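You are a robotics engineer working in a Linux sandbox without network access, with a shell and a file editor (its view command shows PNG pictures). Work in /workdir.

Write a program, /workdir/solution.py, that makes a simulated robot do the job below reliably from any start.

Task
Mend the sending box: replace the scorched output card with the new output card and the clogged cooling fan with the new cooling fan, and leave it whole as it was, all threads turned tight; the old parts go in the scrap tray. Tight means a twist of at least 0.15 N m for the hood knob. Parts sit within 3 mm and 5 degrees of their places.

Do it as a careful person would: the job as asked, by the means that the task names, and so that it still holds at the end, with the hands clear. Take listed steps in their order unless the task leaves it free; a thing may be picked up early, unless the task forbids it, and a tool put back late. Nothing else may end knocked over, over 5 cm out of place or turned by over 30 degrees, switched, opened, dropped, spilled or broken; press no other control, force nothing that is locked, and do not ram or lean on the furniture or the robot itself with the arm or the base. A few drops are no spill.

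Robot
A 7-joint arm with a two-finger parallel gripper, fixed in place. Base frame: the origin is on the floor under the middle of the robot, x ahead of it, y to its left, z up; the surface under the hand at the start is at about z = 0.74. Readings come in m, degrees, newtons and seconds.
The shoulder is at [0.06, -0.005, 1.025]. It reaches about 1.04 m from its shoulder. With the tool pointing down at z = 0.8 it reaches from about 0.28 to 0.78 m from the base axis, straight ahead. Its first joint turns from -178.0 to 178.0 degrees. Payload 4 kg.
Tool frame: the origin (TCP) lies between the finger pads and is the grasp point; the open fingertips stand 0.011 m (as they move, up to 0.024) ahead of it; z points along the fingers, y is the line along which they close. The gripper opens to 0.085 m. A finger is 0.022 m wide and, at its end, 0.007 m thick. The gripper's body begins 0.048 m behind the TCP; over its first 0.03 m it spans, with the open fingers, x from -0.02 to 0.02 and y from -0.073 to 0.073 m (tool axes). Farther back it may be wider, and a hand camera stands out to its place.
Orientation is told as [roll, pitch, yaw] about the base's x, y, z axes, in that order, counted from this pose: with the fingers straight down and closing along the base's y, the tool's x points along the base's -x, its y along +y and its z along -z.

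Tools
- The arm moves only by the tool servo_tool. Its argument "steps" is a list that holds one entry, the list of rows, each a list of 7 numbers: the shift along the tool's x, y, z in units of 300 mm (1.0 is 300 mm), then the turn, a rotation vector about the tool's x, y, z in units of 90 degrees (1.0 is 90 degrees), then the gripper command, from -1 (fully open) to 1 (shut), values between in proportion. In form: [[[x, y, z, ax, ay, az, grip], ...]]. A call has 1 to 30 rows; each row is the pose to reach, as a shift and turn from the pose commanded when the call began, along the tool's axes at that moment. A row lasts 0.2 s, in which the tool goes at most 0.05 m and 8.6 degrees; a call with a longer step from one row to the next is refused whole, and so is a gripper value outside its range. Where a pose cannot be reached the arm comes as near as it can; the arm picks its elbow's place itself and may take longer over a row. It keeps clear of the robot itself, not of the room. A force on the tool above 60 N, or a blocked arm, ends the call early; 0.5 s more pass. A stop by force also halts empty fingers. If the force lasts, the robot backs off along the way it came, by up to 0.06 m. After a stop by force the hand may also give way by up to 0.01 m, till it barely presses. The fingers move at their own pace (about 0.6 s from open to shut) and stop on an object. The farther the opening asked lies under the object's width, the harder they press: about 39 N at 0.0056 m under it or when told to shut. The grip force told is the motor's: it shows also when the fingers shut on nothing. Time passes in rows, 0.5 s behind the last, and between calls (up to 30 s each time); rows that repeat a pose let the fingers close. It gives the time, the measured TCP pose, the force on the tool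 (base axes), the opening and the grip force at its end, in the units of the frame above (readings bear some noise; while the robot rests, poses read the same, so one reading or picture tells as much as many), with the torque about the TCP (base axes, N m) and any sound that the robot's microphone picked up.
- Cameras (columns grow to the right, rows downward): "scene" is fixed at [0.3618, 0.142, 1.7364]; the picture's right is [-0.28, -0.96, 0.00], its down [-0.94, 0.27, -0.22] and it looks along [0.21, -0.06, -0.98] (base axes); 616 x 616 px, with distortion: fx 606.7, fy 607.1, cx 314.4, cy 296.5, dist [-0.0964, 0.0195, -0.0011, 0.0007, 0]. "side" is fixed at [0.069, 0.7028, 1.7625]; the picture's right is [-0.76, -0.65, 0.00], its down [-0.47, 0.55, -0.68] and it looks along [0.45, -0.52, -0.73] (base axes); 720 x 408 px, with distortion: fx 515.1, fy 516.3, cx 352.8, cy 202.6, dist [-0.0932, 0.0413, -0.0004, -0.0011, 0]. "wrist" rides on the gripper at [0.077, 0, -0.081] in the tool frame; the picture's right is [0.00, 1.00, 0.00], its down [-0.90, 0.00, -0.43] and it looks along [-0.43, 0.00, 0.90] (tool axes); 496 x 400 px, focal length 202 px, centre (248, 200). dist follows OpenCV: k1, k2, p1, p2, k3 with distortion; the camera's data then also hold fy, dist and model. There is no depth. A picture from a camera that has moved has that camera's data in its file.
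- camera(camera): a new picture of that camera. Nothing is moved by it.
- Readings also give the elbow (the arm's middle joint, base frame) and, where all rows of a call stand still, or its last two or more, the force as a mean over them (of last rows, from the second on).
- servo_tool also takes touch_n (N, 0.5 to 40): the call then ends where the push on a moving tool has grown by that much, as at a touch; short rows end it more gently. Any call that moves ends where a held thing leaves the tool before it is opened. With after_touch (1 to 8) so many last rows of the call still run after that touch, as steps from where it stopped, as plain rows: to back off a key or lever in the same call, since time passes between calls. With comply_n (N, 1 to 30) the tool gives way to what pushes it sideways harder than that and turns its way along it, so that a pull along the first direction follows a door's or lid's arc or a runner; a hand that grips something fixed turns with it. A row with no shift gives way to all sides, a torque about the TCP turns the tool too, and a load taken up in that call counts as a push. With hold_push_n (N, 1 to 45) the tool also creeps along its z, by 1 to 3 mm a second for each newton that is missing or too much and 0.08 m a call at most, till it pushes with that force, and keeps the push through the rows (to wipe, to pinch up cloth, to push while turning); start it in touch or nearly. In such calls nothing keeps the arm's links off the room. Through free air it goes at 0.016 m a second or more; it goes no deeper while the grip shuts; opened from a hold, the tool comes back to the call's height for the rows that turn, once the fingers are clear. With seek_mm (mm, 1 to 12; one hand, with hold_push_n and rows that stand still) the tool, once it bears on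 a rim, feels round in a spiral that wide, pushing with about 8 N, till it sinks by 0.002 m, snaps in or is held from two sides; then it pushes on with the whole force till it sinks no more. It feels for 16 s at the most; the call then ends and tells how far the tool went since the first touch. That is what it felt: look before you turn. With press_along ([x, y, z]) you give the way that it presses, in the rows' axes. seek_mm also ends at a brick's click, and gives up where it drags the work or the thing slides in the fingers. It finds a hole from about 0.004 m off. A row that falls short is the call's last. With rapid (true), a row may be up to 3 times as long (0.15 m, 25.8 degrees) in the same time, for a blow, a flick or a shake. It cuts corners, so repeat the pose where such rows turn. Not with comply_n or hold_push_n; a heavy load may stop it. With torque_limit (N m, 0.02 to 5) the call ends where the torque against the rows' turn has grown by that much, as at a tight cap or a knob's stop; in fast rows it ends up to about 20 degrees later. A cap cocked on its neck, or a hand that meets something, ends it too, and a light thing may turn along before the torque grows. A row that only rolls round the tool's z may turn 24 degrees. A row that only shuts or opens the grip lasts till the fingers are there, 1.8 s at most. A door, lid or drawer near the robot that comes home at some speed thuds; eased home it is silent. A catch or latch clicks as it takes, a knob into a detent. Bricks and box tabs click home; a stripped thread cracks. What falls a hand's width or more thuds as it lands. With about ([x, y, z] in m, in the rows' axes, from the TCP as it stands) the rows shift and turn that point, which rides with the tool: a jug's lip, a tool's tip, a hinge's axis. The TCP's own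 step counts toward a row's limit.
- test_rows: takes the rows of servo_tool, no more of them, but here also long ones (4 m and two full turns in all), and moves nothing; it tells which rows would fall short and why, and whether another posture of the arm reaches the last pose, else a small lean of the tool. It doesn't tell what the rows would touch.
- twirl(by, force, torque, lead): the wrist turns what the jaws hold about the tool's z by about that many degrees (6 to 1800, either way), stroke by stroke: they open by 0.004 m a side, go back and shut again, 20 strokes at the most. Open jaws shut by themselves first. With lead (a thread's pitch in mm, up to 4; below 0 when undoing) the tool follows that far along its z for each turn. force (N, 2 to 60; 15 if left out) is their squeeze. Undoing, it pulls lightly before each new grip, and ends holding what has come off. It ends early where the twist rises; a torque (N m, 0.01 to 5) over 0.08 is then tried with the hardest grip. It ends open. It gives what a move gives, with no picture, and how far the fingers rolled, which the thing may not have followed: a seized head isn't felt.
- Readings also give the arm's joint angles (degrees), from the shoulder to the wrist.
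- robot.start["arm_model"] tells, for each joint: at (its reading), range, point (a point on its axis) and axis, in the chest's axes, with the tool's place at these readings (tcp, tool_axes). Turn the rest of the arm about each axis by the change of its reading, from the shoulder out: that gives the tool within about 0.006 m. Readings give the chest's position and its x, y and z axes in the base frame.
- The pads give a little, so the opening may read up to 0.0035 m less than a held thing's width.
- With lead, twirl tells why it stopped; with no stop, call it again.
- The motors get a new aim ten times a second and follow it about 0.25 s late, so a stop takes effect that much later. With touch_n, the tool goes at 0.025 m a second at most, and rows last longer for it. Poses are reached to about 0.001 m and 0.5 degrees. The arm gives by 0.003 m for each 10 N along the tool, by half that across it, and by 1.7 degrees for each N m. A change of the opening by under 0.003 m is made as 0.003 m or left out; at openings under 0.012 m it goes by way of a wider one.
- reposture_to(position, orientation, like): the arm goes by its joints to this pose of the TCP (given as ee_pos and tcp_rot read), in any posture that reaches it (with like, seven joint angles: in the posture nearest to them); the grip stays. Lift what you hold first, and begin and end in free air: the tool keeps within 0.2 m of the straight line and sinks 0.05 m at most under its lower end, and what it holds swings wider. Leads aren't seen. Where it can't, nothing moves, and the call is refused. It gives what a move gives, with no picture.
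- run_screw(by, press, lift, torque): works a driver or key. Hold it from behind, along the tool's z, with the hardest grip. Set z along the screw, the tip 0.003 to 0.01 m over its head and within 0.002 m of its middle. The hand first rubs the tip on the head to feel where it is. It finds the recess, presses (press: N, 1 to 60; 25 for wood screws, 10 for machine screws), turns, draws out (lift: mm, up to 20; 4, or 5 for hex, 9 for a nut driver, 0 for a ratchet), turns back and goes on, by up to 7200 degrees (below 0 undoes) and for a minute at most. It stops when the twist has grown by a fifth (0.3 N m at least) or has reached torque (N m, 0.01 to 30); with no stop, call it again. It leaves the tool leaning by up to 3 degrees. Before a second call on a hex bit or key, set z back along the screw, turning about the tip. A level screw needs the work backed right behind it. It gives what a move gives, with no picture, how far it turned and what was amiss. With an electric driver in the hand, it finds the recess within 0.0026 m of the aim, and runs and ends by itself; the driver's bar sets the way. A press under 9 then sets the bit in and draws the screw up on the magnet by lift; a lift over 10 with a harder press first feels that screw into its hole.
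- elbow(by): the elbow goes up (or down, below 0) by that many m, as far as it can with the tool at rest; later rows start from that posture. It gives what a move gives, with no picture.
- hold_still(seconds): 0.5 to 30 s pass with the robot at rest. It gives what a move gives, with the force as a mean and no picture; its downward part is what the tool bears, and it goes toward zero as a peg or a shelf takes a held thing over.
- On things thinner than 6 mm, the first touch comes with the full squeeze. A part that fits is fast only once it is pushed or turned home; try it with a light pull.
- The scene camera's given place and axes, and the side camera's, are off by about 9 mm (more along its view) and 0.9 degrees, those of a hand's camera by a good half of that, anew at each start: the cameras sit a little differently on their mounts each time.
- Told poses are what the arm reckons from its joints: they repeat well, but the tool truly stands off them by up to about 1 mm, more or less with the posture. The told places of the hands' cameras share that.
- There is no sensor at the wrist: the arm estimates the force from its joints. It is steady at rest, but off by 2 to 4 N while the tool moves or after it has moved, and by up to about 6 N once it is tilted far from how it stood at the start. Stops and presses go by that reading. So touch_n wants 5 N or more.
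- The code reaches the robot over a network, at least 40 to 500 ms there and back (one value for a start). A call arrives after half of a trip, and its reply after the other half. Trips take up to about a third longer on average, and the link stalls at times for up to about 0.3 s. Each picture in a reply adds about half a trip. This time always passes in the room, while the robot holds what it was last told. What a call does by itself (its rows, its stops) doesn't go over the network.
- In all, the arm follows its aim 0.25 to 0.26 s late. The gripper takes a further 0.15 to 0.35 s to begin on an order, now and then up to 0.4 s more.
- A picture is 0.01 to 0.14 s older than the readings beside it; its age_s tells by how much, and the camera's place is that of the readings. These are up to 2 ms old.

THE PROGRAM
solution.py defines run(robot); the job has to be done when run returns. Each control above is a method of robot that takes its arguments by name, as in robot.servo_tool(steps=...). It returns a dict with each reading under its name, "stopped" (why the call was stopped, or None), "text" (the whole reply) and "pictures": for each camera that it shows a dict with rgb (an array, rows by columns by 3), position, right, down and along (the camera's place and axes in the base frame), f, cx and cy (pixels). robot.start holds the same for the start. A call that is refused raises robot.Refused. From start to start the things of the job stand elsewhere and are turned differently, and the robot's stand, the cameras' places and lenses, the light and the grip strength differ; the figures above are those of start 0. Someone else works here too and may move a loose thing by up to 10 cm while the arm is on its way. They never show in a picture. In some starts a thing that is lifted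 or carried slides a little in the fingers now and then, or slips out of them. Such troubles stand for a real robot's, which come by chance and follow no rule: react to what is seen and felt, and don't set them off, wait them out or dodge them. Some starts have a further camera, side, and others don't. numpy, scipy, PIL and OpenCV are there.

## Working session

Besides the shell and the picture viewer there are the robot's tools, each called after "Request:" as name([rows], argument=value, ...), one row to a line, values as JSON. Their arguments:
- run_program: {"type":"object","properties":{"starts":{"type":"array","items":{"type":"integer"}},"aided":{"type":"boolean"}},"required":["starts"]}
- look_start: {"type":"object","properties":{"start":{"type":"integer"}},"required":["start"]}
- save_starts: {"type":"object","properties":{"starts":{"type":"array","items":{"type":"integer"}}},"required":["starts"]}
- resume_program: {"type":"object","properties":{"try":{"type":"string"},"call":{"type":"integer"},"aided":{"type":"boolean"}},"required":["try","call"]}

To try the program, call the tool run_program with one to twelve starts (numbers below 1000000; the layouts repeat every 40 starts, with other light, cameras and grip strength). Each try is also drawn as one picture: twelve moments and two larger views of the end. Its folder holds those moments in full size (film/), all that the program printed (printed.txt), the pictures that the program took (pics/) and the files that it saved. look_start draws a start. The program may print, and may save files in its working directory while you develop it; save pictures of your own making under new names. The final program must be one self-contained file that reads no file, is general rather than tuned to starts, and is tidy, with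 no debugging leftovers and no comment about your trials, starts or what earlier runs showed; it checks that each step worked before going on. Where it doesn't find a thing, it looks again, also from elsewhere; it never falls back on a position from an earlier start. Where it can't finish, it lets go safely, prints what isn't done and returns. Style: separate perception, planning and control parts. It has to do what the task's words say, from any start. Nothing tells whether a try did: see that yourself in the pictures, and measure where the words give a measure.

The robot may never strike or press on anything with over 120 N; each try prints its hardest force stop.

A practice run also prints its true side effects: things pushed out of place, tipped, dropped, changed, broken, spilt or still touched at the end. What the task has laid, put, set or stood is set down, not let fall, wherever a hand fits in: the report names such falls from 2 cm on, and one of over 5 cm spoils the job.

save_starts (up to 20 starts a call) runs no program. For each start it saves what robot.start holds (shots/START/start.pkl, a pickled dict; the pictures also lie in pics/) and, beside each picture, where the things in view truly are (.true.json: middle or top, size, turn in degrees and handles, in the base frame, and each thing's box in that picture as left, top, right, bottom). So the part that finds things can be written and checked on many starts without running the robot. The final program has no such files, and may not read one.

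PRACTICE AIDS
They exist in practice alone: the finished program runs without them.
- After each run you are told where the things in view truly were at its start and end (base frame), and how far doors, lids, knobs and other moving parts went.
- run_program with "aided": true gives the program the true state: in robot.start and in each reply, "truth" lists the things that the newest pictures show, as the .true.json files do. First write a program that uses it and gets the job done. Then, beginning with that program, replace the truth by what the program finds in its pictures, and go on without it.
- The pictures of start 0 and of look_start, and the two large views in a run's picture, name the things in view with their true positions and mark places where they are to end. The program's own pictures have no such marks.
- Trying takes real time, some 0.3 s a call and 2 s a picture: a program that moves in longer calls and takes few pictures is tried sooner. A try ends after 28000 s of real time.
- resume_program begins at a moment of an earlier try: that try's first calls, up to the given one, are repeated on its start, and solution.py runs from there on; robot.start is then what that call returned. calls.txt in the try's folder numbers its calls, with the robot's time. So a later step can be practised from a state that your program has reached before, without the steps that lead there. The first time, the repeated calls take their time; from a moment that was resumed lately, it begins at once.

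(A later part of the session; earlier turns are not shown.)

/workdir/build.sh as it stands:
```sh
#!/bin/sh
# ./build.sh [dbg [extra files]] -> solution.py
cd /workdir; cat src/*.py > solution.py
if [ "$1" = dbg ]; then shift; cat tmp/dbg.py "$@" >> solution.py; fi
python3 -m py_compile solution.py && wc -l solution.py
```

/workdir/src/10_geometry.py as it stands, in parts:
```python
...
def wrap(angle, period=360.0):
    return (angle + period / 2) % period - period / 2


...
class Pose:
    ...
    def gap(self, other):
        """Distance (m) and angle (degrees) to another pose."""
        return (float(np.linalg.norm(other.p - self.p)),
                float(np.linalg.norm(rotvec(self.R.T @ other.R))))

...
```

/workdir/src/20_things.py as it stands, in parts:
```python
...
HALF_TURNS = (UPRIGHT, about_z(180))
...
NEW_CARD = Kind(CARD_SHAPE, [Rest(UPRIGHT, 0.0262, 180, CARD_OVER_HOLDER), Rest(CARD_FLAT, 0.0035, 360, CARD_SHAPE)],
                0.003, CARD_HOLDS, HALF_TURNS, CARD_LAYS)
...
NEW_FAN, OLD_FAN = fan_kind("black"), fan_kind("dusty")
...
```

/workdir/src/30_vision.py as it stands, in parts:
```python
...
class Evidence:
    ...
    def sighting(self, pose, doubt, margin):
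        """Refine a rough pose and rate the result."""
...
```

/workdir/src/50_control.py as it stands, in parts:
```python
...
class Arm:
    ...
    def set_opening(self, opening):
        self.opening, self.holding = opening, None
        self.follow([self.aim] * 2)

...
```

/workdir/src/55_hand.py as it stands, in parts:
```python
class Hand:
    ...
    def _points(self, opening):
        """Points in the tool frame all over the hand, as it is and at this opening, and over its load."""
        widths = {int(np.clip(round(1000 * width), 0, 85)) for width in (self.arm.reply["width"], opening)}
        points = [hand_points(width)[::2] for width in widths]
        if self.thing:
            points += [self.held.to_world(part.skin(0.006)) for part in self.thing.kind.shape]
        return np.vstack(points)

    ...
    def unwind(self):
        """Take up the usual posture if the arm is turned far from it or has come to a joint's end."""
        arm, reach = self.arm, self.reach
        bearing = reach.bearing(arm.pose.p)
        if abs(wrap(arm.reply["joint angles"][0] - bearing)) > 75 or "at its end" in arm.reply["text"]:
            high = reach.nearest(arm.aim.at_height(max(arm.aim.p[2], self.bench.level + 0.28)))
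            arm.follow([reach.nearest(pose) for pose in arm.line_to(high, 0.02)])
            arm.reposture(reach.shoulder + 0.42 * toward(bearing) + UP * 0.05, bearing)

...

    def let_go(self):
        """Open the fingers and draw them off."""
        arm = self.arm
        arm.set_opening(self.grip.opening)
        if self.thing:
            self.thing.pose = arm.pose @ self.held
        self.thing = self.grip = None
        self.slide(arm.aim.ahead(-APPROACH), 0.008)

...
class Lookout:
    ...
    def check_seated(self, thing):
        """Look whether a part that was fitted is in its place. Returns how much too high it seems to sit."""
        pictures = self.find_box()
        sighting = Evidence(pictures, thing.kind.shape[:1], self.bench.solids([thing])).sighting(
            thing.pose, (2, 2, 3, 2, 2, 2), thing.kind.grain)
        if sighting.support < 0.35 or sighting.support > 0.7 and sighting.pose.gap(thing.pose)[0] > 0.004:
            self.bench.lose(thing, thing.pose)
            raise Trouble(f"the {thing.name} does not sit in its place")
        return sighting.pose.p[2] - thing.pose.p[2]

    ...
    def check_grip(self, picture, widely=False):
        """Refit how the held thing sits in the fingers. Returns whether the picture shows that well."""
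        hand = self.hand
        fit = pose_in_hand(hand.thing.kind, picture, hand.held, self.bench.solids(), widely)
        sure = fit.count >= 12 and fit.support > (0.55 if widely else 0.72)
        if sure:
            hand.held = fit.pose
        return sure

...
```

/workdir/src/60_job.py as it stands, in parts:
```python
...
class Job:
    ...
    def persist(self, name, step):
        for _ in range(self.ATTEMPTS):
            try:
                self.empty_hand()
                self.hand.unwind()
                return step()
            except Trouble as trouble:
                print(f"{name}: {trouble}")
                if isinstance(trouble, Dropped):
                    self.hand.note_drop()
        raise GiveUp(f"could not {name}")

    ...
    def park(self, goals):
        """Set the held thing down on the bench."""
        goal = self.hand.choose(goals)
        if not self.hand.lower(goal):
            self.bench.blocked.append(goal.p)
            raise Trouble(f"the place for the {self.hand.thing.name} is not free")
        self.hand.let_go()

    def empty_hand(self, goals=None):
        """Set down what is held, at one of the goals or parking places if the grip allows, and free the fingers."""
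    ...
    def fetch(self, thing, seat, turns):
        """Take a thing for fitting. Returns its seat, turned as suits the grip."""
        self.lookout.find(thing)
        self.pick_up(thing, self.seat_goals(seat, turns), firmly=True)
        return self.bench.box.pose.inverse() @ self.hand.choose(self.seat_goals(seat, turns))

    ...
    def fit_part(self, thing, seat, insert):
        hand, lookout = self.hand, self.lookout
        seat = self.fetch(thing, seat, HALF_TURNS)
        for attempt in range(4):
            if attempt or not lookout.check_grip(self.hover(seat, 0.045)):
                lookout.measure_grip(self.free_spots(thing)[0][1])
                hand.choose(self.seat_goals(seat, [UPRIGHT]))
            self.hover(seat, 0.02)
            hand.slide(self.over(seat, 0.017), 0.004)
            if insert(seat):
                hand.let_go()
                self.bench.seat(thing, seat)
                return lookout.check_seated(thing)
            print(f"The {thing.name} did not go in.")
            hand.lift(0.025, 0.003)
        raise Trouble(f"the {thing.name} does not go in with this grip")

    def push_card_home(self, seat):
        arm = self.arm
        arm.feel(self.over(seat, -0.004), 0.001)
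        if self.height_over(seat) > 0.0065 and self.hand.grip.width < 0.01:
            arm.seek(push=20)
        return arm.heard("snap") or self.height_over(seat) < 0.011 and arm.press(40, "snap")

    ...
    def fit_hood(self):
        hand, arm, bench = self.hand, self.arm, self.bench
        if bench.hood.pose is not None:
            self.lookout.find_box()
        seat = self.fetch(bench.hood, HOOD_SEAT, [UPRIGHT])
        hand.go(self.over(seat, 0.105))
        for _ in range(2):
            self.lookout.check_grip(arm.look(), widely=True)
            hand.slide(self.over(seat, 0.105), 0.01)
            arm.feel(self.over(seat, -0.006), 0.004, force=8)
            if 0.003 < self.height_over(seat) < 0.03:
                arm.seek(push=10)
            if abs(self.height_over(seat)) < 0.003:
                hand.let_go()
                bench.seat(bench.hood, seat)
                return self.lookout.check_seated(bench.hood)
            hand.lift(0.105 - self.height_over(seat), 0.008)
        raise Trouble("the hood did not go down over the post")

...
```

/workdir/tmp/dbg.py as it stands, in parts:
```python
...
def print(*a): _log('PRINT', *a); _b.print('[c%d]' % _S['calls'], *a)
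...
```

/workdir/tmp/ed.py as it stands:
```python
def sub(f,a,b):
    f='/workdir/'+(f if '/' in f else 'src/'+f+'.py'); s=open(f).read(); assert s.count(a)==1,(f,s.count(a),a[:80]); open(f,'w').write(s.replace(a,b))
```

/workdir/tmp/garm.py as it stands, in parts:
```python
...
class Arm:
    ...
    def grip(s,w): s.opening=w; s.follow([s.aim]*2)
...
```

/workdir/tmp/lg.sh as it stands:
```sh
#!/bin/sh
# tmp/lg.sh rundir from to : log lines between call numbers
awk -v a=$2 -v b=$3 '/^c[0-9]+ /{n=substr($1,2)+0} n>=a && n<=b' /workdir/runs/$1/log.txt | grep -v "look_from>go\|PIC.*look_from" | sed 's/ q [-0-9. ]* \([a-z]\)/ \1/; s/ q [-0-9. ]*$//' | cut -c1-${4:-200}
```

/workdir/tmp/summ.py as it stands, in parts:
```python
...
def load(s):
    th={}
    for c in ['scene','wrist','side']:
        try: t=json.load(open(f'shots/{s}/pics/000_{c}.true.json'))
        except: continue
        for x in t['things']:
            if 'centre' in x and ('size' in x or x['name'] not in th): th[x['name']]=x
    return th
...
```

```bash
cd /workdir && cat > tmp/e.py <<'E'
exec(open('/workdir/tmp/ed.py').read())
sub('55_hand','''        arm = self.arm
        points = self._points(arm.reply["width"] if self.thing else opening)
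''','''        arm = self.arm
        self.unwind()
        points = self._points(arm.reply["width"] if self.thing else opening)
''')
sub('55_hand','''        """Take up the usual posture if the arm is turned far from it or has come to a joint's end."""
        arm, reach = self.arm, self.reach
        bearing = reach.bearing(arm.pose.p)
        if abs(wrap(arm.reply["joint angles"][0] - bearing)) > 75 or "at its end" in arm.reply["text"]:
''','''        """Take up the usual posture if the arm is turned far from it, bent back at the wrist or at a joint's end."""
        arm, reach, joints = self.arm, self.reach, self.arm.reply["joint angles"]
        bearing = reach.bearing(arm.pose.p)
        if abs(wrap(joints[0] - bearing)) > 75 or joints[5] < 0 or "at its end" in arm.reply["text"]:
''')
sub('55_hand','''        if sighting.support < 0.35 or sighting.support > 0.7 and sighting.pose.gap(thing.pose)[0] > 0.004:
''','''        least = 0.35 if thing.kind is NEW_CARD else 0.7     # a card in its slot shows little of its outline
        if sighting.support < least or sighting.support > 0.7 and sighting.pose.gap(thing.pose)[0] > 0.004:
''')
sub('55_hand','''        sure = fit.count >= 12 and fit.support > (0.55 if widely else 0.72)
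''','''        sure = fit.count >= 12 and fit.support > (0.55 if widely else 0.8 if hand.thing.kind is NEW_FAN else 0.72)
''')
sub('60_job','''                self.empty_hand()
                self.hand.unwind()
''','''                self.empty_hand()
''')
sub('60_job','''        hand, lookout = self.hand, self.lookout
        seat = self.fetch(thing, seat, HALF_TURNS)
''','''        hand, lookout = self.hand, self.lookout
        if thing in self.bench.seats:
            return lookout.check_seated(thing)
        seat = self.fetch(thing, seat, HALF_TURNS)
''')
sub('60_job','''            if insert(seat):
                hand.let_go()
                self.bench.seat(thing, seat)
                return lookout.check_seated(thing)
''','''            if insert(seat):
                hand.let_go(seat)
                return lookout.check_seated(thing)
''')
sub('60_job','''        hand, arm, bench = self.hand, self.arm, self.bench
        if bench.hood.pose is not None:
''','''        hand, arm, bench = self.hand, self.arm, self.bench
        if bench.hood in bench.seats:
            return self.lookout.check_seated(bench.hood)
        if bench.hood.pose is not None:
''')
sub('60_job','''                hand.let_go()
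                bench.seat(bench.hood, seat)
''','''                hand.let_go(seat)
''')
sub('55_hand','''    def let_go(self):
        """Open the fingers and draw them off."""
        arm = self.arm
        arm.set_opening(self.grip.opening)
        if self.thing:
            self.thing.pose = arm.pose @ self.held
''','''    def let_go(self, seat=None):
        """Open the fingers and draw them off; the thing stays where it is, or in this seat of the box."""
        arm = self.arm
        arm.set_opening(self.grip.opening)
        if seat:
            self.bench.seat(self.thing, seat)
        elif self.thing:
            self.thing.pose = arm.pose @ self.held
''')
E
python3 tmp/e.py; grep -h "joint angles" runs/033_start5*/calls.txt | head -2; grep -l "unwind" runs/0{26,27,33}*/log.txt; for d in runs/033_start{55,64,66}; do grep -h "PRINT" $d/log.txt; done; ./py - <<'E'
import glob,re
for f in sorted(glob.glob('/workdir/runs/0[23][3679]_start*/log.txt')):
    q=[float(m[1]) for m in re.finditer(r' q \S+ (\S+) \S+',open(f).read())]
    if q and min(q)<15: print(f,min(q),q[0])
E
```

```text
runs/033_start60/log.txt
runs/033_start62/log.txt
runs/033_start63/log.txt
PRINT put the clogged fan in the scrap tray: the held thing slipped out of the fingers
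PRINT The box is mended.
PRINT take off the hood knob: the held thing slipped out of the fingers
PRINT screw the hood knob on tight: the held thing slipped out of the fingers
PRINT The box is mended.
PRINT put the hood back: the hood or something near it is no longer where it was
PRINT The box is mended.
/workdir/runs/027_start70/log.txt -14.1 90.1
/workdir/runs/027_start74/log.txt 13.7 75.4
/workdir/runs/033_start63/log.txt -110.2 76.3
```

```bash
cd /workdir && for d in 55 64; do grep -n "PRINT" runs/033_start$d/log.txt | head -3; done; n=$(grep -n "PRINT put the clogged" runs/033_start55/log.txt | cut -d: -f1); sed -n "$((n-5)),$((n+32))p" runs/033_start55/log.txt | grep -v "look_from\|close_in\|genexpr" | cut -c1-190
```

```text
166:PRINT put the clogged fan in the scrap tray: the held thing slipped out of the fingers
335:PRINT The box is mended.
47:PRINT take off the hood knob: the held thing slipped out of the fingers
325:PRINT screw the hood knob on tight: the held thing slipped out of the fingers
391:PRINT The box is mended.
c117 t441 scrap>pick_up>take>close_on>close_on>set_opening [0.6747, -0.132, 0.8025] [0.1, 0.2, 90.8] F [-0.5, 0.1, 2.2] w 0.05 37.3 q 12.3 63.0 -70.5 
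c118 t444 scrap>pick_up>take>lift [0.6742, -0.1316, 0.8302] [-0.1, 0.2, 90.8] F [-0.8, 1.1, -0.4] w 0.0388 0.1 q 12.6 65.9 -70.7 stopped in row 11: the held thing left the tool
PRINT put the clogged fan in the scrap tray: the held thing slipped out of the fingers
c119 t446 empty_hand>let_go>set_opening [0.6742, -0.1315, 0.8301] [-0.1, 0.2, 90.8] F [-1.0, 1.2, -0.4] w 0.0656 0.1 q 12.6 65.9 -70.7 
c120 t448 empty_hand>let_go [0.6744, -0.1312, 0.8753] [-0.1, 0.3, 90.8] F [0.2, -0.4, -0.1] w 0.0656 0.1 q 13.1 71.6 -71.2 
    fit measure_box [674.1 -70.1 738.8] y0.6 t0.1 x [ 0.13 -0.55 -0.21 -0.03  0.09 -0.  ] supp 0.93 n 1145
    search OLD_FAN [ 674.5 -128.3  764.4] y10.3 t0.0 score 0.43 supp 0.46 10.1s
    search_tumbled OLD_FAN [ 674.4 -132.3  778.8] y179.7 t180.0 score 0.70 supp 0.76 11.8s
    search OLD_FAN [ 676.3 -124.   762.7] y-179.6 t0.0 score 0.49 supp 0.67 1.6s
    search OLD_FAN [ 673.4 -124.5  762.9] y3.1 t0.0 score 0.39 supp 0.45 2.6s
    search_tumbled OLD_FAN [ 674.5 -132.   779.3] y-179.5 t179.3 score 0.72 supp 0.85 19.1s
    plan_move clogged fan w 50/66 dislike 2 yaw 91 lean [0.51 0.42] 0.3s
c141 t510 scrap>pick_up>take>reach_for>go [0.6677, -0.1159, 0.871] [0.0, -0.8, 129.4] F [-0.4, 0.0, 0.1] w 0.0663 0.0 q 18.9 71.5 -30.3 
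c142 t512 scrap>pick_up>take>reach_for>go [0.6746, -0.1327, 0.8471] [0.5, -0.4, 90.4] F [-0.7, 1.0, 0.6] w 0.0663 0.0 q 26.8 71.5 -64.3 
c143 PIC 44 scrap>pick_up>take>reach_for>confirm
```

```bash
cd /workdir && for n in $(grep -n "PRINT.*slipped" runs/033_start64/log.txt | cut -d: -f1); do sed -n "$((n-4)),$((n+30))p" runs/033_start64/log.txt | grep -v "look_from\|close_in\|genexpr" | cut -c1-190; echo; done; cat tmp/x_inject.py tmp/x_lose.py; cat tmp/r.py
```

```text
c29 t262 take_off_knob>close_on>close_on>set_opening [0.576, 0.0302, 0.8666] [0.7, -0.1, 21.2] F [1.6, 0.2, -0.3] w 0.0279 34.7 q -51.6 65.1 167.1 
c30 t264 take_off_knob>lift [0.5761, 0.0297, 0.891] [0.7, -0.1, 21.2] F [0.6, -0.2, -1.2] w 0.0279 34.4 q -52.8 68.0 168.4 
c31 t269 take_off_knob>park>lower>go [0.4707, 0.0139, 0.8596] [0.0, 0.1, -141.0] F [3.2, -0.2, 1.2] w 0.0279 35.0 q -11.1 43.6 30.1 
c32 t271 take_off_knob>park>lower>go [0.4518, 0.0106, 0.8544] [-0.2, 0.3, -170.0] F [1.6, 1.3, 0.4] w 0.0 28.0 q -3.3 40.5 6.9 stopped in row 4: the held thing left the tool
PRINT take off the hood knob: the held thing slipped out of the fingers
c33 t273 empty_hand>let_go>set_opening [0.4516, 0.0108, 0.8543] [-0.2, 0.3, -170.0] F [1.1, 0.7, 0.2] w 0.0503 0.0 q -3.3 40.4 6.9 
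c34 t275 empty_hand>let_go [0.452, 0.0108, 0.8992] [-0.2, 0.3, -170.0] F [-0.3, 0.8, -1.6] w 0.0503 0.2 q -3.6 48.4 7.3 
    fit measure_box [575.2  30.3 739.5] y0.1 t0.1 x [ 0.08  0.03  0.03 -0.02  0.05  0.01] supp 0.98 n 1330
    search KNOB [471.    3.7 747.3] y-1.6 t0.0 score 1.00 supp 0.73 0.8s
    search_tumbled KNOB [471.5   3.7 746.1] y81.2 t174.0 score 0.99 supp 0.75 11.7s
    search KNOB [470.8   3.8 747.7] y0.8 t0.0 score 0.93 supp 0.89 1.5s
    search KNOB [471.    3.7 747.8] y-0.9 t0.0 score 0.96 supp 0.85 3.0s
    search_tumbled KNOB [471.    3.7 747.8] y-1.5 t1.7 score 0.96 supp 0.84 99.3s
    plan_move hood knob w 28/50 dislike 0 yaw 164 lean [-0. -0.] 0.4s

c229 t752 fit_knob>fetch>pick_up>take>close_on>close_on>set_opening [0.4452, 0.01, 0.767] [0.0, 0.0, -179.2] F [-0.2, 0.7, 0.1] w 0.0279 34.7 q 3.0 25.0 3.7 
c230 t756 fit_knob>fetch>pick_up>take>lift [0.4456, 0.0097, 0.7953] [0.0, 0.1, -179.2] F [0.4, -0.2, -1.2] w 0.0279 34.9 q 3.5 29.7 3.3 
c231 t757 fit_knob>hover>go [0.4454, 0.0096, 0.8604] [0.0, 0.2, -179.2] F [0.8, -0.1, -1.1] w 0.0 27.3 q 4.3 41.1 2.4 stopped in row 4: the held thing left the tool
PRINT screw the hood knob on tight: the held thing slipped out of the fingers
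c232 t759 empty_hand>let_go>set_opening [0.4455, 0.0096, 0.8606] [0.0, 0.1, -179.2] F [0.7, 0.1, -1.0] w 0.0496 0.1 q 4.3 41.3 2.4 
c233 t761 empty_hand>let_go [0.445, 0.0093, 0.9052] [0.0, 0.1, -179.2] F [1.1, 0.1, -1.6] w 0.0496 0.1 q 4.6 49.3 1.8 
    fit measure_box [574.7  29.6 739.6] y0.6 t0.1 x [-0.27  0.26  0.09 -0.05  0.11  0.1 ] supp 0.98 n 1287
    search KNOB [444.7  -9.5 747.4] y-0.4 t0.0 score 1.00 supp 0.62 0.8s
    search_tumbled KNOB [445.1  -9.1 747.6] y126.5 t8.0 score 0.99 supp 0.72 11.4s
    search KNOB [444.8  -9.2 747.8] y-0.5 t0.0 score 0.98 supp 0.89 0.9s
    search KNOB [444.7  -9.3 747.8] y-0.7 t0.0 score 0.99 supp 0.77 1.7s
    search_tumbled KNOB [444.8  -9.3 747.9] y35.2 t2.6 score 0.99 supp 0.78 22.8s
    plan_move hood knob w 28/50 dislike 0 yaw 179 lean [ 0. -0.] 0.1s
c254 t839 fit_knob>fetch>pick_up>take>reach_for>go [0.4445, -0.0091, 0.8118] [-0.1, 0.0, 179.3] F [0.7, -0.3, 1.2] w 0.0503 0.0 q 10.2 33.0 10.6 


# ---- dev only: let things fall on the way, to practise the recovery
_DROP = globals().get('_DROP', {})   # step name fragment -> probability
_rng = None; _done = set(); _follow = Arm.follow
def _drop_follow(self, poses, **options):
    global _rng
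    job = _S['job']
    if _rng is None: _rng = np.random.default_rng(int(abs(job.robot.start['ee_pos'][1]) * 1e4) + globals().get('_SEED', 0))
    name = job.steps[0][0] if job.steps else ''
    f = _sys._getframe(2)
    if self.holding and job.hand.thing and not options and f.f_code.co_name == 'go' and name not in _done and len(poses) > 6:
        _done.add(name)
        if _rng.random() < max([p for k, p in _DROP.items() if k in name] + [0]):
            n = int(_rng.integers(1, len(poses)))
            _follow(self, poses[:n]); w = self.holding
            self.opening, self.holding = w + 0.008, None
            _log('INJECT drop', job.hand.thing.name, n, len(poses), _P(self.aim @ job.hand.held))
            _follow(self, [self.aim] * 4); self.opening = 0.0; _follow(self, poses[n:n + 1] + poses[n:n + 1])
            self._forget_aim()
            raise Dropped('injected drop of ' + job.hand.thing.name)
    return _follow(self, poses, **options)
Arm.follow = _drop_follow

def _HOOK(job):
    b = job.bench
    if _LOSE:
        t = getattr(b, _LOSE[0]); b.lose(t, Pose(_LOSE[1], t.pose.R))
    for _ in range(_NSTEPS):
        if not job.steps: break
        job.persist(*job.steps[0]); job.steps.pop(0)
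_RESUME='/workdir/runs/029_start45/state_c181.pkl'; _LOSE=('new_fan',(.657,-.019,.882)); _NSTEPS=1
```

```bash
cd /workdir && echo "_DROP={'hood knob':1,'take off the hood':0.6,'put the hood back':0.6}; _SEED=1" > tmp/r.py && ./build.sh dbg tmp/r.py tmp/x_inject.py
```

```text
2137 solution.py
```

Request:
run_program(starts=[41,49,67,71,73,75], aided=true)

```text
start 41: the program ran to its end; ended at 1302 s after 445 calls; force stops 0; side effects: none; picture: runs/034_start41/film.png
truly, at the start (base frame, m): cooling fan middle [0.74, 0.087, 0.765], turned 163.0 degrees; sending box hood middle [0.625, 0.03, 0.787], turned -90.0 degrees; output card middle [0.708, 0.222, 0.766], turned -108.0 degrees; hood knob middle [0.625, 0.03, 0.835], turned -90.0 degrees; scrap tray top [0.63, -0.205, 0.744], turned -90.0 degrees; sending box middle [0.625, 0.03, 0.788], turned -90.0 degrees
truly, at the end (base frame, m): 
[c34] take off the hood knob: injected drop of hood knob
[c70] take off the hood: injected drop of hood
[c222] put the hood back: injected drop of hood
[c276] screw the hood knob on tight: injected drop of hood knob
[c332] screw the hood knob on tight: the knob did not slide onto the post
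[c359] screw the hood knob on tight: the knob did not slide onto the post
[c386] screw the hood knob on tight: the knob did not slide onto the post
[c413] screw the hood knob on tight: the knob did not slide onto the post
[c440] screw the hood knob on tight: the knob did not slide onto the post
[c440] Giving up: could not screw the hood knob on tight. Not done: screw the hood knob on tight.

start 49: the program ran to its end; ended at 1004 s after 273 calls; force stops 0; side effects: none; picture: runs/034_start49/film.png
truly, at the start (base frame, m): cooling fan middle [0.709, 0.238, 0.765], turned 99.0 degrees; sending box hood middle [0.625, 0.03, 0.787], turned -90.0 degrees; output card middle [0.6, 0.26, 0.766], turned -54.0 degrees; hood knob middle [0.625, 0.03, 0.835], turned -90.0 degrees; scrap tray top [0.63, -0.205, 0.744], turned -90.0 degrees; scrap tray middle [0.63, -0.205, 0.755], turned -90.0 degrees; sending box middle [0.625, 0.03, 0.788], turned -90.0 degrees
truly, at the end (base frame, m): cooling fan middle [0.625, -0.032, 0.78], turned -90.0 degrees; sending box hood middle [0.625, 0.03, 0.787], turned -90.0 degrees; output card middle [0.598, 0.076, 0.779], turned 90.0 degrees; hood knob middle [0.624, 0.03, 0.835], turned -159.0 degrees; scorched output card middle [0.669, -0.205, 0.747], turned -180.0 degrees; clogged cooling fan middle [0.594, -0.206, 0.769], turned 0.0 degrees; scrap tray top [0.63, -0.205, 0.744], turned -90.0 degrees; sending box middle [0.624, 0.03, 0.788], turned -90.0 degrees; module puller middle [0.76, 0.01, 0.772], turned 180.0 degrees; sending box leaflet middle [0.919, 0.097, 0.873], turned -87.0 degrees; spares holder middle [0.601, 0.26, 0.751], turned -54.0 degrees; scrap tray middle [0.63, -0.205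, 0.755], turned -90.0 degrees
[c33] take off the hood knob: injected drop of hood knob
[c223] screw the hood knob on tight: injected drop of hood knob
[c272] The box is mended.

start 67: the program ran to its end; ended at 1218 s after 351 calls; force stops 0; side effects: none; picture: runs/034_start67/film.png
truly, at the start (base frame, m): cooling fan middle [0.631, 0.297, 0.765], turned 74.0 degrees; sending box hood middle [0.625, 0.08, 0.787], turned -90.0 degrees; output card middle [0.736, 0.261, 0.766], turned -121.0 degrees; hood knob middle [0.625, 0.08, 0.835], turned -90.0 degrees; scrap tray top [0.63, -0.155, 0.744], turned -90.0 degrees
truly, at the end (base frame, m): cooling fan middle [0.625, 0.018, 0.78], turned 91.0 degrees; sending box hood middle [0.624, 0.08, 0.787], turned -89.0 degrees; output card middle [0.598, 0.126, 0.779], turned -90.0 degrees; hood knob middle [0.624, 0.08, 0.835], turned 107.0 degrees; scorched output card middle [0.669, -0.156, 0.747], turned -180.0 degrees; clogged cooling fan middle [0.592, -0.156, 0.769], turned -180.0 degrees; scrap tray top [0.63, -0.156, 0.744], turned -89.0 degrees; sending box middle [0.624, 0.08, 0.788], turned -89.0 degrees; module puller middle [0.76, 0.06, 0.772], turned 180.0 degrees; spares holder middle [0.737, 0.261, 0.751], turned -121.0 degrees; sending box leaflet middle [0.924, 0.01, 0.873], turned -96.0 degrees; scrap tray middle [0.63, -0.156, 0.755], turned -89.0 degrees
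[c33] take off the hood knob: injected drop of hood knob
[c66] take off the hood knob: the arm fell short of its goal
[c93] take off the hood: injected drop of hood
[c248] put the hood back: injected drop of hood
[c302] screw the hood knob on tight: injected drop of hood knob
[c350] The box is mended.

start 71: the program ran to its end; ended at 843 s after 254 calls; force stops 0; side effects: sender hood on the floor; picture: runs/034_start71/film.png
truly, at the start (base frame, m): cooling fan middle [0.417, 0.168, 0.765], turned 141.0 degrees; sending box hood middle [0.575, -0.02, 0.787], turned -90.0 degrees; output card middle [0.553, 0.171, 0.766], turned -103.0 degrees; hood knob middle [0.575, -0.02, 0.835], turned -90.0 degrees; scrap tray top [0.58, -0.255, 0.744], turned -90.0 degrees; spares holder middle [0.552, 0.171, 0.751], turned -103.0 degrees; sending box middle [0.575, -0.02, 0.788], turned -90.0 degrees; module puller middle [0.71, -0.04, 0.772], turned 180.0 degrees; sending box leaflet middle [0.873, -0.085, 0.873], turned -87.0 degrees; scrap tray middle [0.58, -0.255, 0.755], turned -90.0 degrees
truly, at the end (base frame, m): cooling fan middle [0.576, -0.082, 0.78], turned 90.0 degrees; sending box hood middle [0.749, -0.558, 0.04], turned 76.0 degrees; output card middle [0.601, 0.026, 0.779], turned -90.0 degrees; output card middle [0.549, 0.026, 0.779], turned -90.0 degrees; hood knob middle [0.443, -0.039, 0.748], turned 87.0 degrees; scorched output card middle [0.619, -0.257, 0.747], turned 180.0 degrees; clogged cooling fan middle [0.543, -0.255, 0.769], turned 0.0 degrees; scrap tray top [0.58, -0.255, 0.744], turned -90.0 degrees; scrap tray middle [0.58, -0.255, 0.755], turned -90.0 degrees; cloth middle [0.562, -0.52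, 0.762], its own corners [[0.456, -0.474, 0.745], [0.506, -0.544, 0.741], [0.606, -0.607, 0.741], [0.567, -0.461, 0.742]], 23% lying open; sending box middle [0.575, -0.02, 0.788], turned -90.0 degrees
[c34] take off the hood knob: injected drop of hood knob
[c201] put the hood back: injected drop of hood
[c253] Giving up: the hood is not to be found. Not done: put the hood back; screw the hood knob on tight.

start 73: the program ran to its end; ended at 1096 s after 298 calls; force stops 0; side effects: none; picture: runs/034_start73/film.png
truly, at the start (base frame, m): cooling fan middle [0.489, 0.145, 0.765], turned -148.0 degrees; sending box hood middle [0.675, 0.08, 0.787], turned -90.0 degrees; output card middle [0.59, 0.334, 0.766], turned -105.0 degrees; hood knob middle [0.675, 0.08, 0.835], turned -90.0 degrees; scrap tray top [0.68, -0.155, 0.744], turned -90.0 degrees; spares holder middle [0.59, 0.334, 0.751], turned -105.0 degrees; sending box middle [0.675, 0.08, 0.788], turned -90.0 degrees
truly, at the end (base frame, m): cooling fan middle [0.675, 0.018, 0.78], turned -89.0 degrees; sending box hood middle [0.675, 0.08, 0.787], turned -89.0 degrees; output card middle [0.648, 0.126, 0.779], turned -89.0 degrees; hood knob middle [0.674, 0.08, 0.835], turned -118.0 degrees; scorched output card middle [0.72, -0.154, 0.747], turned 180.0 degrees; clogged cooling fan middle [0.643, -0.156, 0.769], turned -180.0 degrees; scrap tray top [0.68, -0.155, 0.744], turned -90.0 degrees; sending box middle [0.674, 0.08, 0.788], turned -89.0 degrees; module puller middle [0.81, 0.06, 0.772], turned 180.0 degrees; sending box leaflet middle [0.965, 0.073, 0.873], turned -90.0 degrees; scrap tray middle [0.68, -0.155, 0.755], turned -90.0 degrees; spares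 holder middle [0.59, 0.334, 0.751], turned -105.0 degrees
[c34] take off the hood knob: injected drop of hood knob
[c70] take off the hood: injected drop of hood
[c247] screw the hood knob on tight: injected drop of hood knob
[c297] The box is mended.

start 75: the program ran to its end; ended at 1177 s after 339 calls; force stops 0; side effects: none; picture: runs/034_start75/film.png
truly, at the start (base frame, m): cooling fan middle [0.782, 0.12, 0.765], turned 20.0 degrees; sending box hood middle [0.725, -0.07, 0.787], turned -90.0 degrees; output card middle [0.727, 0.19, 0.766], turned -91.0 degrees; hood knob middle [0.725, -0.07, 0.835], turned -90.0 degrees; scrap tray top [0.73, -0.305, 0.744], turned -90.0 degrees; sending box middle [0.725, -0.07, 0.788], turned -90.0 degrees; spares holder middle [0.726, 0.19, 0.751], turned -91.0 degrees
truly, at the end (base frame, m): cooling fan middle [0.725, -0.131, 0.78], turned -90.0 degrees; sending box hood middle [0.726, -0.069, 0.787], turned -90.0 degrees; output card middle [0.7, -0.023, 0.779], turned 89.0 degrees; hood knob middle [0.726, -0.069, 0.835], turned 23.0 degrees; scorched output card middle [0.692, -0.304, 0.747], turned 1.0 degrees; clogged cooling fan middle [0.767, -0.304, 0.769], turned 0.0 degrees; scrap tray top [0.73, -0.305, 0.744], turned -90.0 degrees; sending box middle [0.726, -0.069, 0.788], turned -90.0 degrees; module puller middle [0.86, -0.09, 0.772], turned 180.0 degrees; scrap tray middle [0.73, -0.305, 0.755], turned -90.0 degrees; spares holder middle [0.727, 0.19, 0.751], turned -91.0 degrees; sending box leaflet middle [1.039, -0.125, 0.873], turned -99.0 degrees
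[c36] take off the hood knob: injected drop of hood knob
[c83] take off the hood: injected drop of hood
[c237] put the hood back: injected drop of hood
[c290] screw the hood knob on tight: injected drop of hood knob
[c338] The box is mended.
```

```bash
cd /workdir && tmp/lg.sh 034_start41 274 333 200 | grep -v "close_in\|genexpr"; ./py - <<'E'
import pickle,glob
for f in sorted(glob.glob('/workdir/runs/034_start41/p[0-9]*.pkl'))[-48:-20]:
    s=pickle.load(open(f,'rb')); print(f[-8:],[(t.get('centre'),t.get('tilt')) for t in s['truth'] if 'knob' in t['name']],end=' ')
E
```

```text
c274 t821 fit_knob>hover>go>_drop_follow [0.5611, 0.0184, 0.8733] [0.2, -0.2, 179.2] F [0.1, -0.8, -1.6] w 0.0281 44.6
INJECT drop hood knob 8 13 [561.1  18.6 854.5] y-90.8 t0.0
c275 t823 fit_knob>hover>go>_drop_follow [0.5612, 0.0185, 0.8737] [0.2, -0.1, 179.2] F [-0.8, -1.1, -1.2] w 0.0367 0.0
c276 t824 fit_knob>hover>go>_drop_follow [0.582, 0.0225, 0.8771] [0.2, -0.1, 179.7] F [-1.9, -0.2, -1.6] w 0.0 36.0
PRINT screw the hood knob on tight: injected drop of hood knob
c277 t826 empty_hand>let_go>set_opening>_drop_follow [0.582, 0.0226, 0.8772] [0.2, -0.1, 179.7] F [-1.9, -0.1, -1.6] w 0.0503 0.1
c278 t828 empty_hand>let_go>_drop_follow [0.5829, 0.0227, 0.9227] [0.2, 0.0, 179.7] F [-0.1, -0.2, -3.6] w 0.0503 0.1
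    fit measure_box [625.   29.9 739.1] y0.9 t0.0 x [-0.02  0.07 -0.01  0.05 -0.01  0.  ] supp 1.00 n 1314
    search KNOB [537.4  18.1 746.8] y1.0 t0.0 score 0.89 supp 0.78 1.1s
    search_tumbled KNOB [536.4  18.3 751.1] y110.4 t63.0 score 0.90 supp 0.51 11.6s
    search KNOB [537.6  18.2 747.2] y0.8 t0.0 score 0.94 supp 0.84 0.6s
    search KNOB [537.6  18.2 747.3] y0.7 t0.0 score 0.87 supp 0.78 4.0s
    search_tumbled KNOB [537.8  18.  747.2] y-149.3 t7.0 score 0.88 supp 0.77 36.4s
    plan_move hood knob None 0.3s
    plan_move hood knob w 28/44 dislike 38 yaw 166 lean [ -3.71 -14.54] 3.7s
c299 t911 fit_knob>fetch>pick_up>take>reach_for>go>_drop_follow [0.5218, 0.0218, 0.8086] [0.0, 15.0, 165.9] F [0.2, -1.0, 0.3] w 0.0445 0.0
c300 PIC 97 fit_knob>fetch>pick_up>take>reach_for>confirm
c304 t917 fit_knob>fetch>pick_up>take>close_on>close_on>set_opening>_drop_follow [0.5334, 0.0195, 0.7665] [0.0, 15.0, 165.9] F [-0.7, -0.7, 2.1] w 0.0273 44.7
c305 t920 fit_knob>fetch>pick_up>take>lift>_drop_follow [0.533, 0.0195, 0.7936] [0.0, 15.0, 165.9] F [-1.2, -0.3, -2.0] w 0.0273 44.9
c306 t925 fit_knob>fetch>pick_up>empty_hand>park>lower>go>_drop_follow [0.4926, 0.0067, 0.8015] [0.1, 15.0, -134.9] F [-0.2, -0.6, -0.6] w 0.0273 44.8
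c307 t930 fit_knob>fetch>pick_up>empty_hand>park>lower>feel>_drop_follow [0.4927, 0.0072, 0.767] [0.1, 15.0, -134.9] F [1.2, 0.0, 1.1] w 0.0273 44.7 stopped in row 20: TOUCH
    height_over 0.2 off [-0.13  0.36]
c308 t931 fit_knob>fetch>pick_up>empty_hand>park>let_go>set_opening>_drop_follow [0.4927, 0.0072, 0.767] [0.1, 15.0, -134.9] F [1.4, -0.2, 0.8] w 0.0441 0.2
c309 t933 fit_knob>fetch>pick_up>empty_hand>park>let_go>_drop_follow [0.4844, -0.0014, 0.8109] [0.1, 15.0, -134.9] F [0.2, -0.4, -1.7] w 0.0441 0.0
    search KNOB [495.2  10.3 747. ] y-0.4 t0.0 score 0.99 supp 0.73 0.5s
    plan_move hood knob w 28/50 dislike 0 yaw 180 lean [-0.  0.] 0.1s
c314 t948 fit_knob>fetch>pick_up>take>reach_for>go>_drop_follow [0.495, 0.0103, 0.8103] [-0.1, 0.0, 179.6] F [0.5, -0.5, 0.3] w 0.0503 0.0
c315 PIC 100 fit_knob>fetch>pick_up>take>reach_for>confirm
c319 t954 fit_knob>fetch>pick_up>take>close_on>close_on>set_opening>_drop_follow [0.4948, 0.0102, 0.7657] [-0.1, 0.0, 179.6] F [0.3, -0.4, 0.0] w 0.0281 44.7
c320 t957 fit_knob>fetch>pick_up>take>lift>_drop_follow [0.4948, 0.0099, 0.7934] [-0.1, 0.0, 179.6] F [-0.1, -0.4, -3.5] w 0.0281 44.5
c321 t960 fit_knob>hover>go>_drop_follow [0.6248, 0.0298, 0.8838] [-0.1, -0.2, -179.3] F [-0.8, -0.4, -2.3] w 0.0281 44.6
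c322 PIC 101 fit_knob>hover
    fit measure_box [624.9  30.  739.1] y0.9 t0.1 x [-0.14  0.08  0.02  0.03 -0.07 -0.06] supp 0.97 n 311
c323 t962 fit_knob>start_knob>_drop_follow [0.6237, 0.0614, 0.8755] [-0.1, -0.2, -179.3] F [0.6, -0.4, -0.7] w 0.0281 44.2
c324 t968 fit_knob>start_knob>feel>_drop_follow [0.624, 0.0621, 0.8529] [-0.1, -0.3, -179.3] F [0.2, 0.4, 0.6] w 0.0281 44.8 stopped in row 26: TOUCH
    height_over -0.7 off [-32.18  -0.14]
c325 t970 fit_knob>start_knob>_drop_follow [0.6247, 0.0621, 0.8691] [-0.1, -0.2, -179.3] F [-0.7, -1.5, -2.3] w 0.0281 44.7
c326 t972 fit_knob>start_knob>hover>_drop_follow [0.6246, 0.0293, 0.869] [0.1, 0.2, -179.3] F [1.0, 1.7, -0.7] w 0.0281 44.9
c327 PIC 102 fit_knob>start_knob>hover
    fit measure_box [624.8  30.  739.4] y0.9 t0.1 x [-0.13  0.06  0.23  0.   -0.1  -0.04] supp 0.98 n 328
    pose_in_hand KNOB [ 0.2 -0.  18.3] moved [-0.11  0.    0.03] rot [-0.  0. -0.] supp 1.00 n 20 spread [0.17 0.1  0.1 ] 0.0s
c328 t973 fit_knob>start_knob>_drop_follow [0.6247, 0.0299, 0.8668] [0.1, 0.1, -179.3] F [1.4, -0.6, -0.6] w 0.0281 44.9
c329 t975 fit_knob>start_knob>feel>_drop_follow [0.6246, 0.0296, 0.862] [0.1, 0.1, -179.3] F [0.5, -0.6, 1.2] w 0.0273 42.2 stopped in row 8: TOUCH
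    height_over 9.1 off [0.45 0.11]
c330 t992 fit_knob>start_knob>seek>_drop_follow [0.6197, 0.032, 0.8622] [0.3, 0.5, -179.5] F [-1.1, -3.5, 8.1] w 0.0273 42.1 the tool went since the first touch: [-0.005, 0.0024, -0.0001]
    height_over 9.3 off [-1.95 -4.63]
c331 t994 fit_knob>lift>_drop_follow [0.6189, 0.0346, 0.8771] [0.1, 0.2, -179.3] F [0.8, 0.5, -2.8] w 0.0273 41.5
c332 t996 fit_knob>lift>_drop_follow [0.6199, 0.0317, 0.8818] [0.1, 0.2, -179.3] F [0.3, 0.9, -2.0] w 0.0273 42.3
PRINT screw the hood knob on tight: the knob did not slide onto the post
c333 t999 empty_hand>park>lower>go>_drop_follow [0.4953, 0.0097, 0.8005] [0.1, 0.2, -179.8] F [0.1, -0.6, -1.0] w 0.0273 41.8
p075.pkl [([0.497, 0.007, 0.748], 0)] p076.pkl [([0.497, 0.007, 0.748], 0)] p077.pkl [([0.497, 0.007, 0.748], 0)] p078.pkl [([0.497, 0.007, 0.748], 0)] p079.pkl [([0.497, 0.007, 0.748], 0)] p080.pkl [([0.497, 0.007, 0.748], 0)] p081.pkl [([0.497, 0.007, 0.748], 0)] p082.pkl [([0.497, 0.007, 0.748], 0)] p083.pkl [([0.497, 0.007, 0.748], 0)] p084.pkl [([0.497, 0.007, 0.748], 0)] p085.pkl [([0.497, 0.007, 0.748], 0)] p086.pkl [([0.497, 0.007, 0.748], 0)] p087.pkl [([0.537, 0.018, 0.748], 180)] p088.pkl [([0.537, 0.018, 0.748], 180)] p089.pkl [([0.537, 0.018, 0.748], 180)] p090.pkl [([0.537, 0.018, 0.748], 180)] p091.pkl [([0.537, 0.018, 0.748], 180)] p092.pkl [([0.537, 0.018, 0.748], 180)] p093.pkl [([0.537, 0.018, 0.748], 180)] p094.pkl [([0.537, 0.018, 0.748], 180)] p095.pkl [([0.537, 0.018, 0.748], 180)] p096.pkl [([0.537, 0.018, 0.748], 180)] p097.pkl [([0.537, 0.018, 0.748], 180)] p098.pkl [([0.495, 0.01, 0.748], 180)] p099.pkl [([0.495, 0.01, 0.748], 180)] p100.pkl [([0.495, 0.01, 0.748], 180)] p101.pkl [([0.625, 0.03, 0.866], 180)] p102.pkl [([0.625, 0.03, 0.852], 180)] 
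```

```bash
cd /workdir && tmp/lg.sh 034_start71 193 206 200; echo; tmp/lg.sh 034_start67 58 70 260| grep -v "close_in\|genexpr"; grep "^c6[4-6]" runs/034_start67/log.txt | cut -c1-330
```

```text
c193 PIC 63 fit_hood>fetch>pick_up>take>reach_for>confirm
    fit <genexpr> [ 408.3 -254.9  739.1] y-0.1 t0.1 x [-0.15 -0.35  0.31 -0.04  0.01  0.  ] supp 0.99 n 293
    fit <genexpr> [ 408.3 -254.6  738.8] y-0.2 t0.2 x [-0.11 -0.09  0.03  0.01  0.05 -0.03] supp 0.97 n 938
c194 t692 fit_hood>fetch>pick_up>take>reach_for>close_in>_drop_follow [0.4085, -0.2546, 0.8613] [0.0, 0.0, 90.1] F [1.5, -1.9, 1.7] w 0.0518 0.0
c195 t694 fit_hood>fetch>pick_up>take>reach_for>close_in>feel>_drop_follow [0.4087, -0.2544, 0.8311] [0.0, 0.0, 89.6] F [1.7, 0.4, 1.7] w 0.0518 0.0
c196 t696 fit_hood>fetch>pick_up>take>reach_for>close_in>move>_drop_follow [0.409, -0.2545, 0.8315] [0.0, 0.0, 89.6] F [1.7, 0.4, 1.7] w 0.0518 0.0
c197 t698 fit_hood>fetch>pick_up>take>close_on>close_on>set_opening>_drop_follow [0.4083, -0.2544, 0.8313] [0.0, 0.0, 89.7] F [3.3, 0.4, 0.7] w 0.0299 32.0
c198 t700 fit_hood>fetch>pick_up>take>lift>_drop_follow [0.4087, -0.2544, 0.8594] [0.0, 0.0, 89.6] F [1.4, -0.1, -3.3] w 0.0299 32.1
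c199 t704 fit_hood>go>_drop_follow [0.5062, -0.1162, 0.9496] [0.1, 0.2, 90.0] F [3.0, 0.1, -3.9] w 0.0299 31.2
INJECT drop hood 13 22 [ 505.8 -117.5  857. ] y0.1 t0.0
c200 t706 fit_hood>go>_drop_follow [0.5058, -0.1166, 0.9497] [0.0, 0.1, 90.0] F [2.6, -1.1, -2.2] w 0.0385 0.0
c201 t708 fit_hood>go>_drop_follow [0.5196, -0.0972, 0.9487] [0.1, 0.2, 90.0] F [2.7, -1.1, 0.0] w 0.0 25.7 heard: thud
PRINT put the hood back: injected drop of hood
c202 t710 empty_hand>let_go>set_opening>_drop_follow [0.5194, -0.0975, 0.9492] [0.0, 0.1, 90.0] F [1.9, -0.7, 0.0] w 0.0526 0.0
c203 t712 empty_hand>let_go>_drop_follow [0.5198, -0.0975, 0.9943] [0.0, 0.1, 90.0] F [2.3, -0.9, 1.5] w 0.0526 0.1

c58 PIC 23 take_off_knob>put_aside>pick_up>take>reach_for>confirm
c62 t360 take_off_knob>put_aside>pick_up>take>close_on>close_on>set_opening>_drop_follow [0.5325, 0.0641, 0.7671] [-0.2, -29.9, 13.1] F [-2.3, -0.6, 1.0] w 0.0271 27.9
c63 t362 take_off_knob>put_aside>pick_up>take>lift>_drop_follow [0.5323, 0.0642, 0.7953] [-0.2, -29.9, 13.1] F [-2.5, -0.2, -0.9] w 0.0271 27.9
c64 t369 take_off_knob>put_aside>park>lower>go>_drop_follow [0.5102, 0.0617, 0.8649] [-6.8, 29.0, 173.2] F [-1.0, -0.3, 0.5] w 0.0271 27.3
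c65 t374 take_off_knob>put_aside>park>lower>go>_drop_follow [0.496, 0.0625, 0.8644] [28.8, -7.0, -75.4] F [-1.2, -1.4, 0.9] w 0.0271 28.0 out of reach, approached as far as the arm can: row 15 (row 15: joint 6, 7 at its end (1 is at the shoulder); short by 0.0
c66 t375 take_off_knob>put_aside>park>lower>go>_drop_follow [0.4967, 0.0634, 0.8646] [28.8, -7.0, -75.5] F [-2.1, -1.8, 1.2] w 0.0271 28.0 out of reach, approached as far as the arm can: row 1 (row 1: joint 6, 7 at its end (1 is at the shoulder); short by 0.00
PRINT take off the hood knob: the arm fell short of its goal
c67 t378 empty_hand>park>lower>go>unwind>_drop_follow [0.4961, 0.0635, 1.0189] [28.7, -7.2, -75.3] F [-1.4, -0.7, -1.4] w 0.0271 27.7
c68 t388 empty_hand>park>lower>go>unwind>reposture [0.4792, 0.0605, 1.0743] [-0.1, -0.1, -171.0] F [-0.9, -0.6, 0.1] w 0.0271 27.7
c69 t393 empty_hand>park>lower>go>_drop_follow [0.4844, 0.0597, 0.8606] [3.2, -28.6, -7.7] F [-0.4, -1.1, 0.1] w 0.0271 28.1
c70 t395 empty_hand>park>lower>go>_drop_follow [0.4843, 0.059, 0.8021] [0.1, -29.8, -0.4] F [-2.1, 0.0, 1.3] w 0.0271 27.8
c64 t369 take_off_knob>put_aside>park>lower>go>_drop_follow [0.5102, 0.0617, 0.8649] [-6.8, 29.0, 173.2] F [-1.0, -0.3, 0.5] w 0.0271 27.3 q 40.6 17.3 85.1 
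c65 t374 take_off_knob>put_aside>park>lower>go>_drop_follow [0.496, 0.0625, 0.8644] [28.8, -7.0, -75.4] F [-1.2, -1.4, 0.9] w 0.0271 28.0 q 130.1 117.5 175.4 out of reach, approached as far as the arm can: row 15 (row 15: joint 6, 7 at its end (1 is at the shoulder); short by 0.003 m and 4.0 degrees)
c66 t375 take_off_knob>put_aside>park>lower>go>_drop_follow [0.4967, 0.0634, 0.8646] [28.8, -7.0, -75.5] F [-2.1, -1.8, 1.2] w 0.0271 28.0 q 130.0 117.3 175.1 out of reach, approached as far as the arm can: row 1 (row 1: joint 6, 7 at its end (1 is at the shoulder); short by 0.001 m and 7.0 degrees)
```

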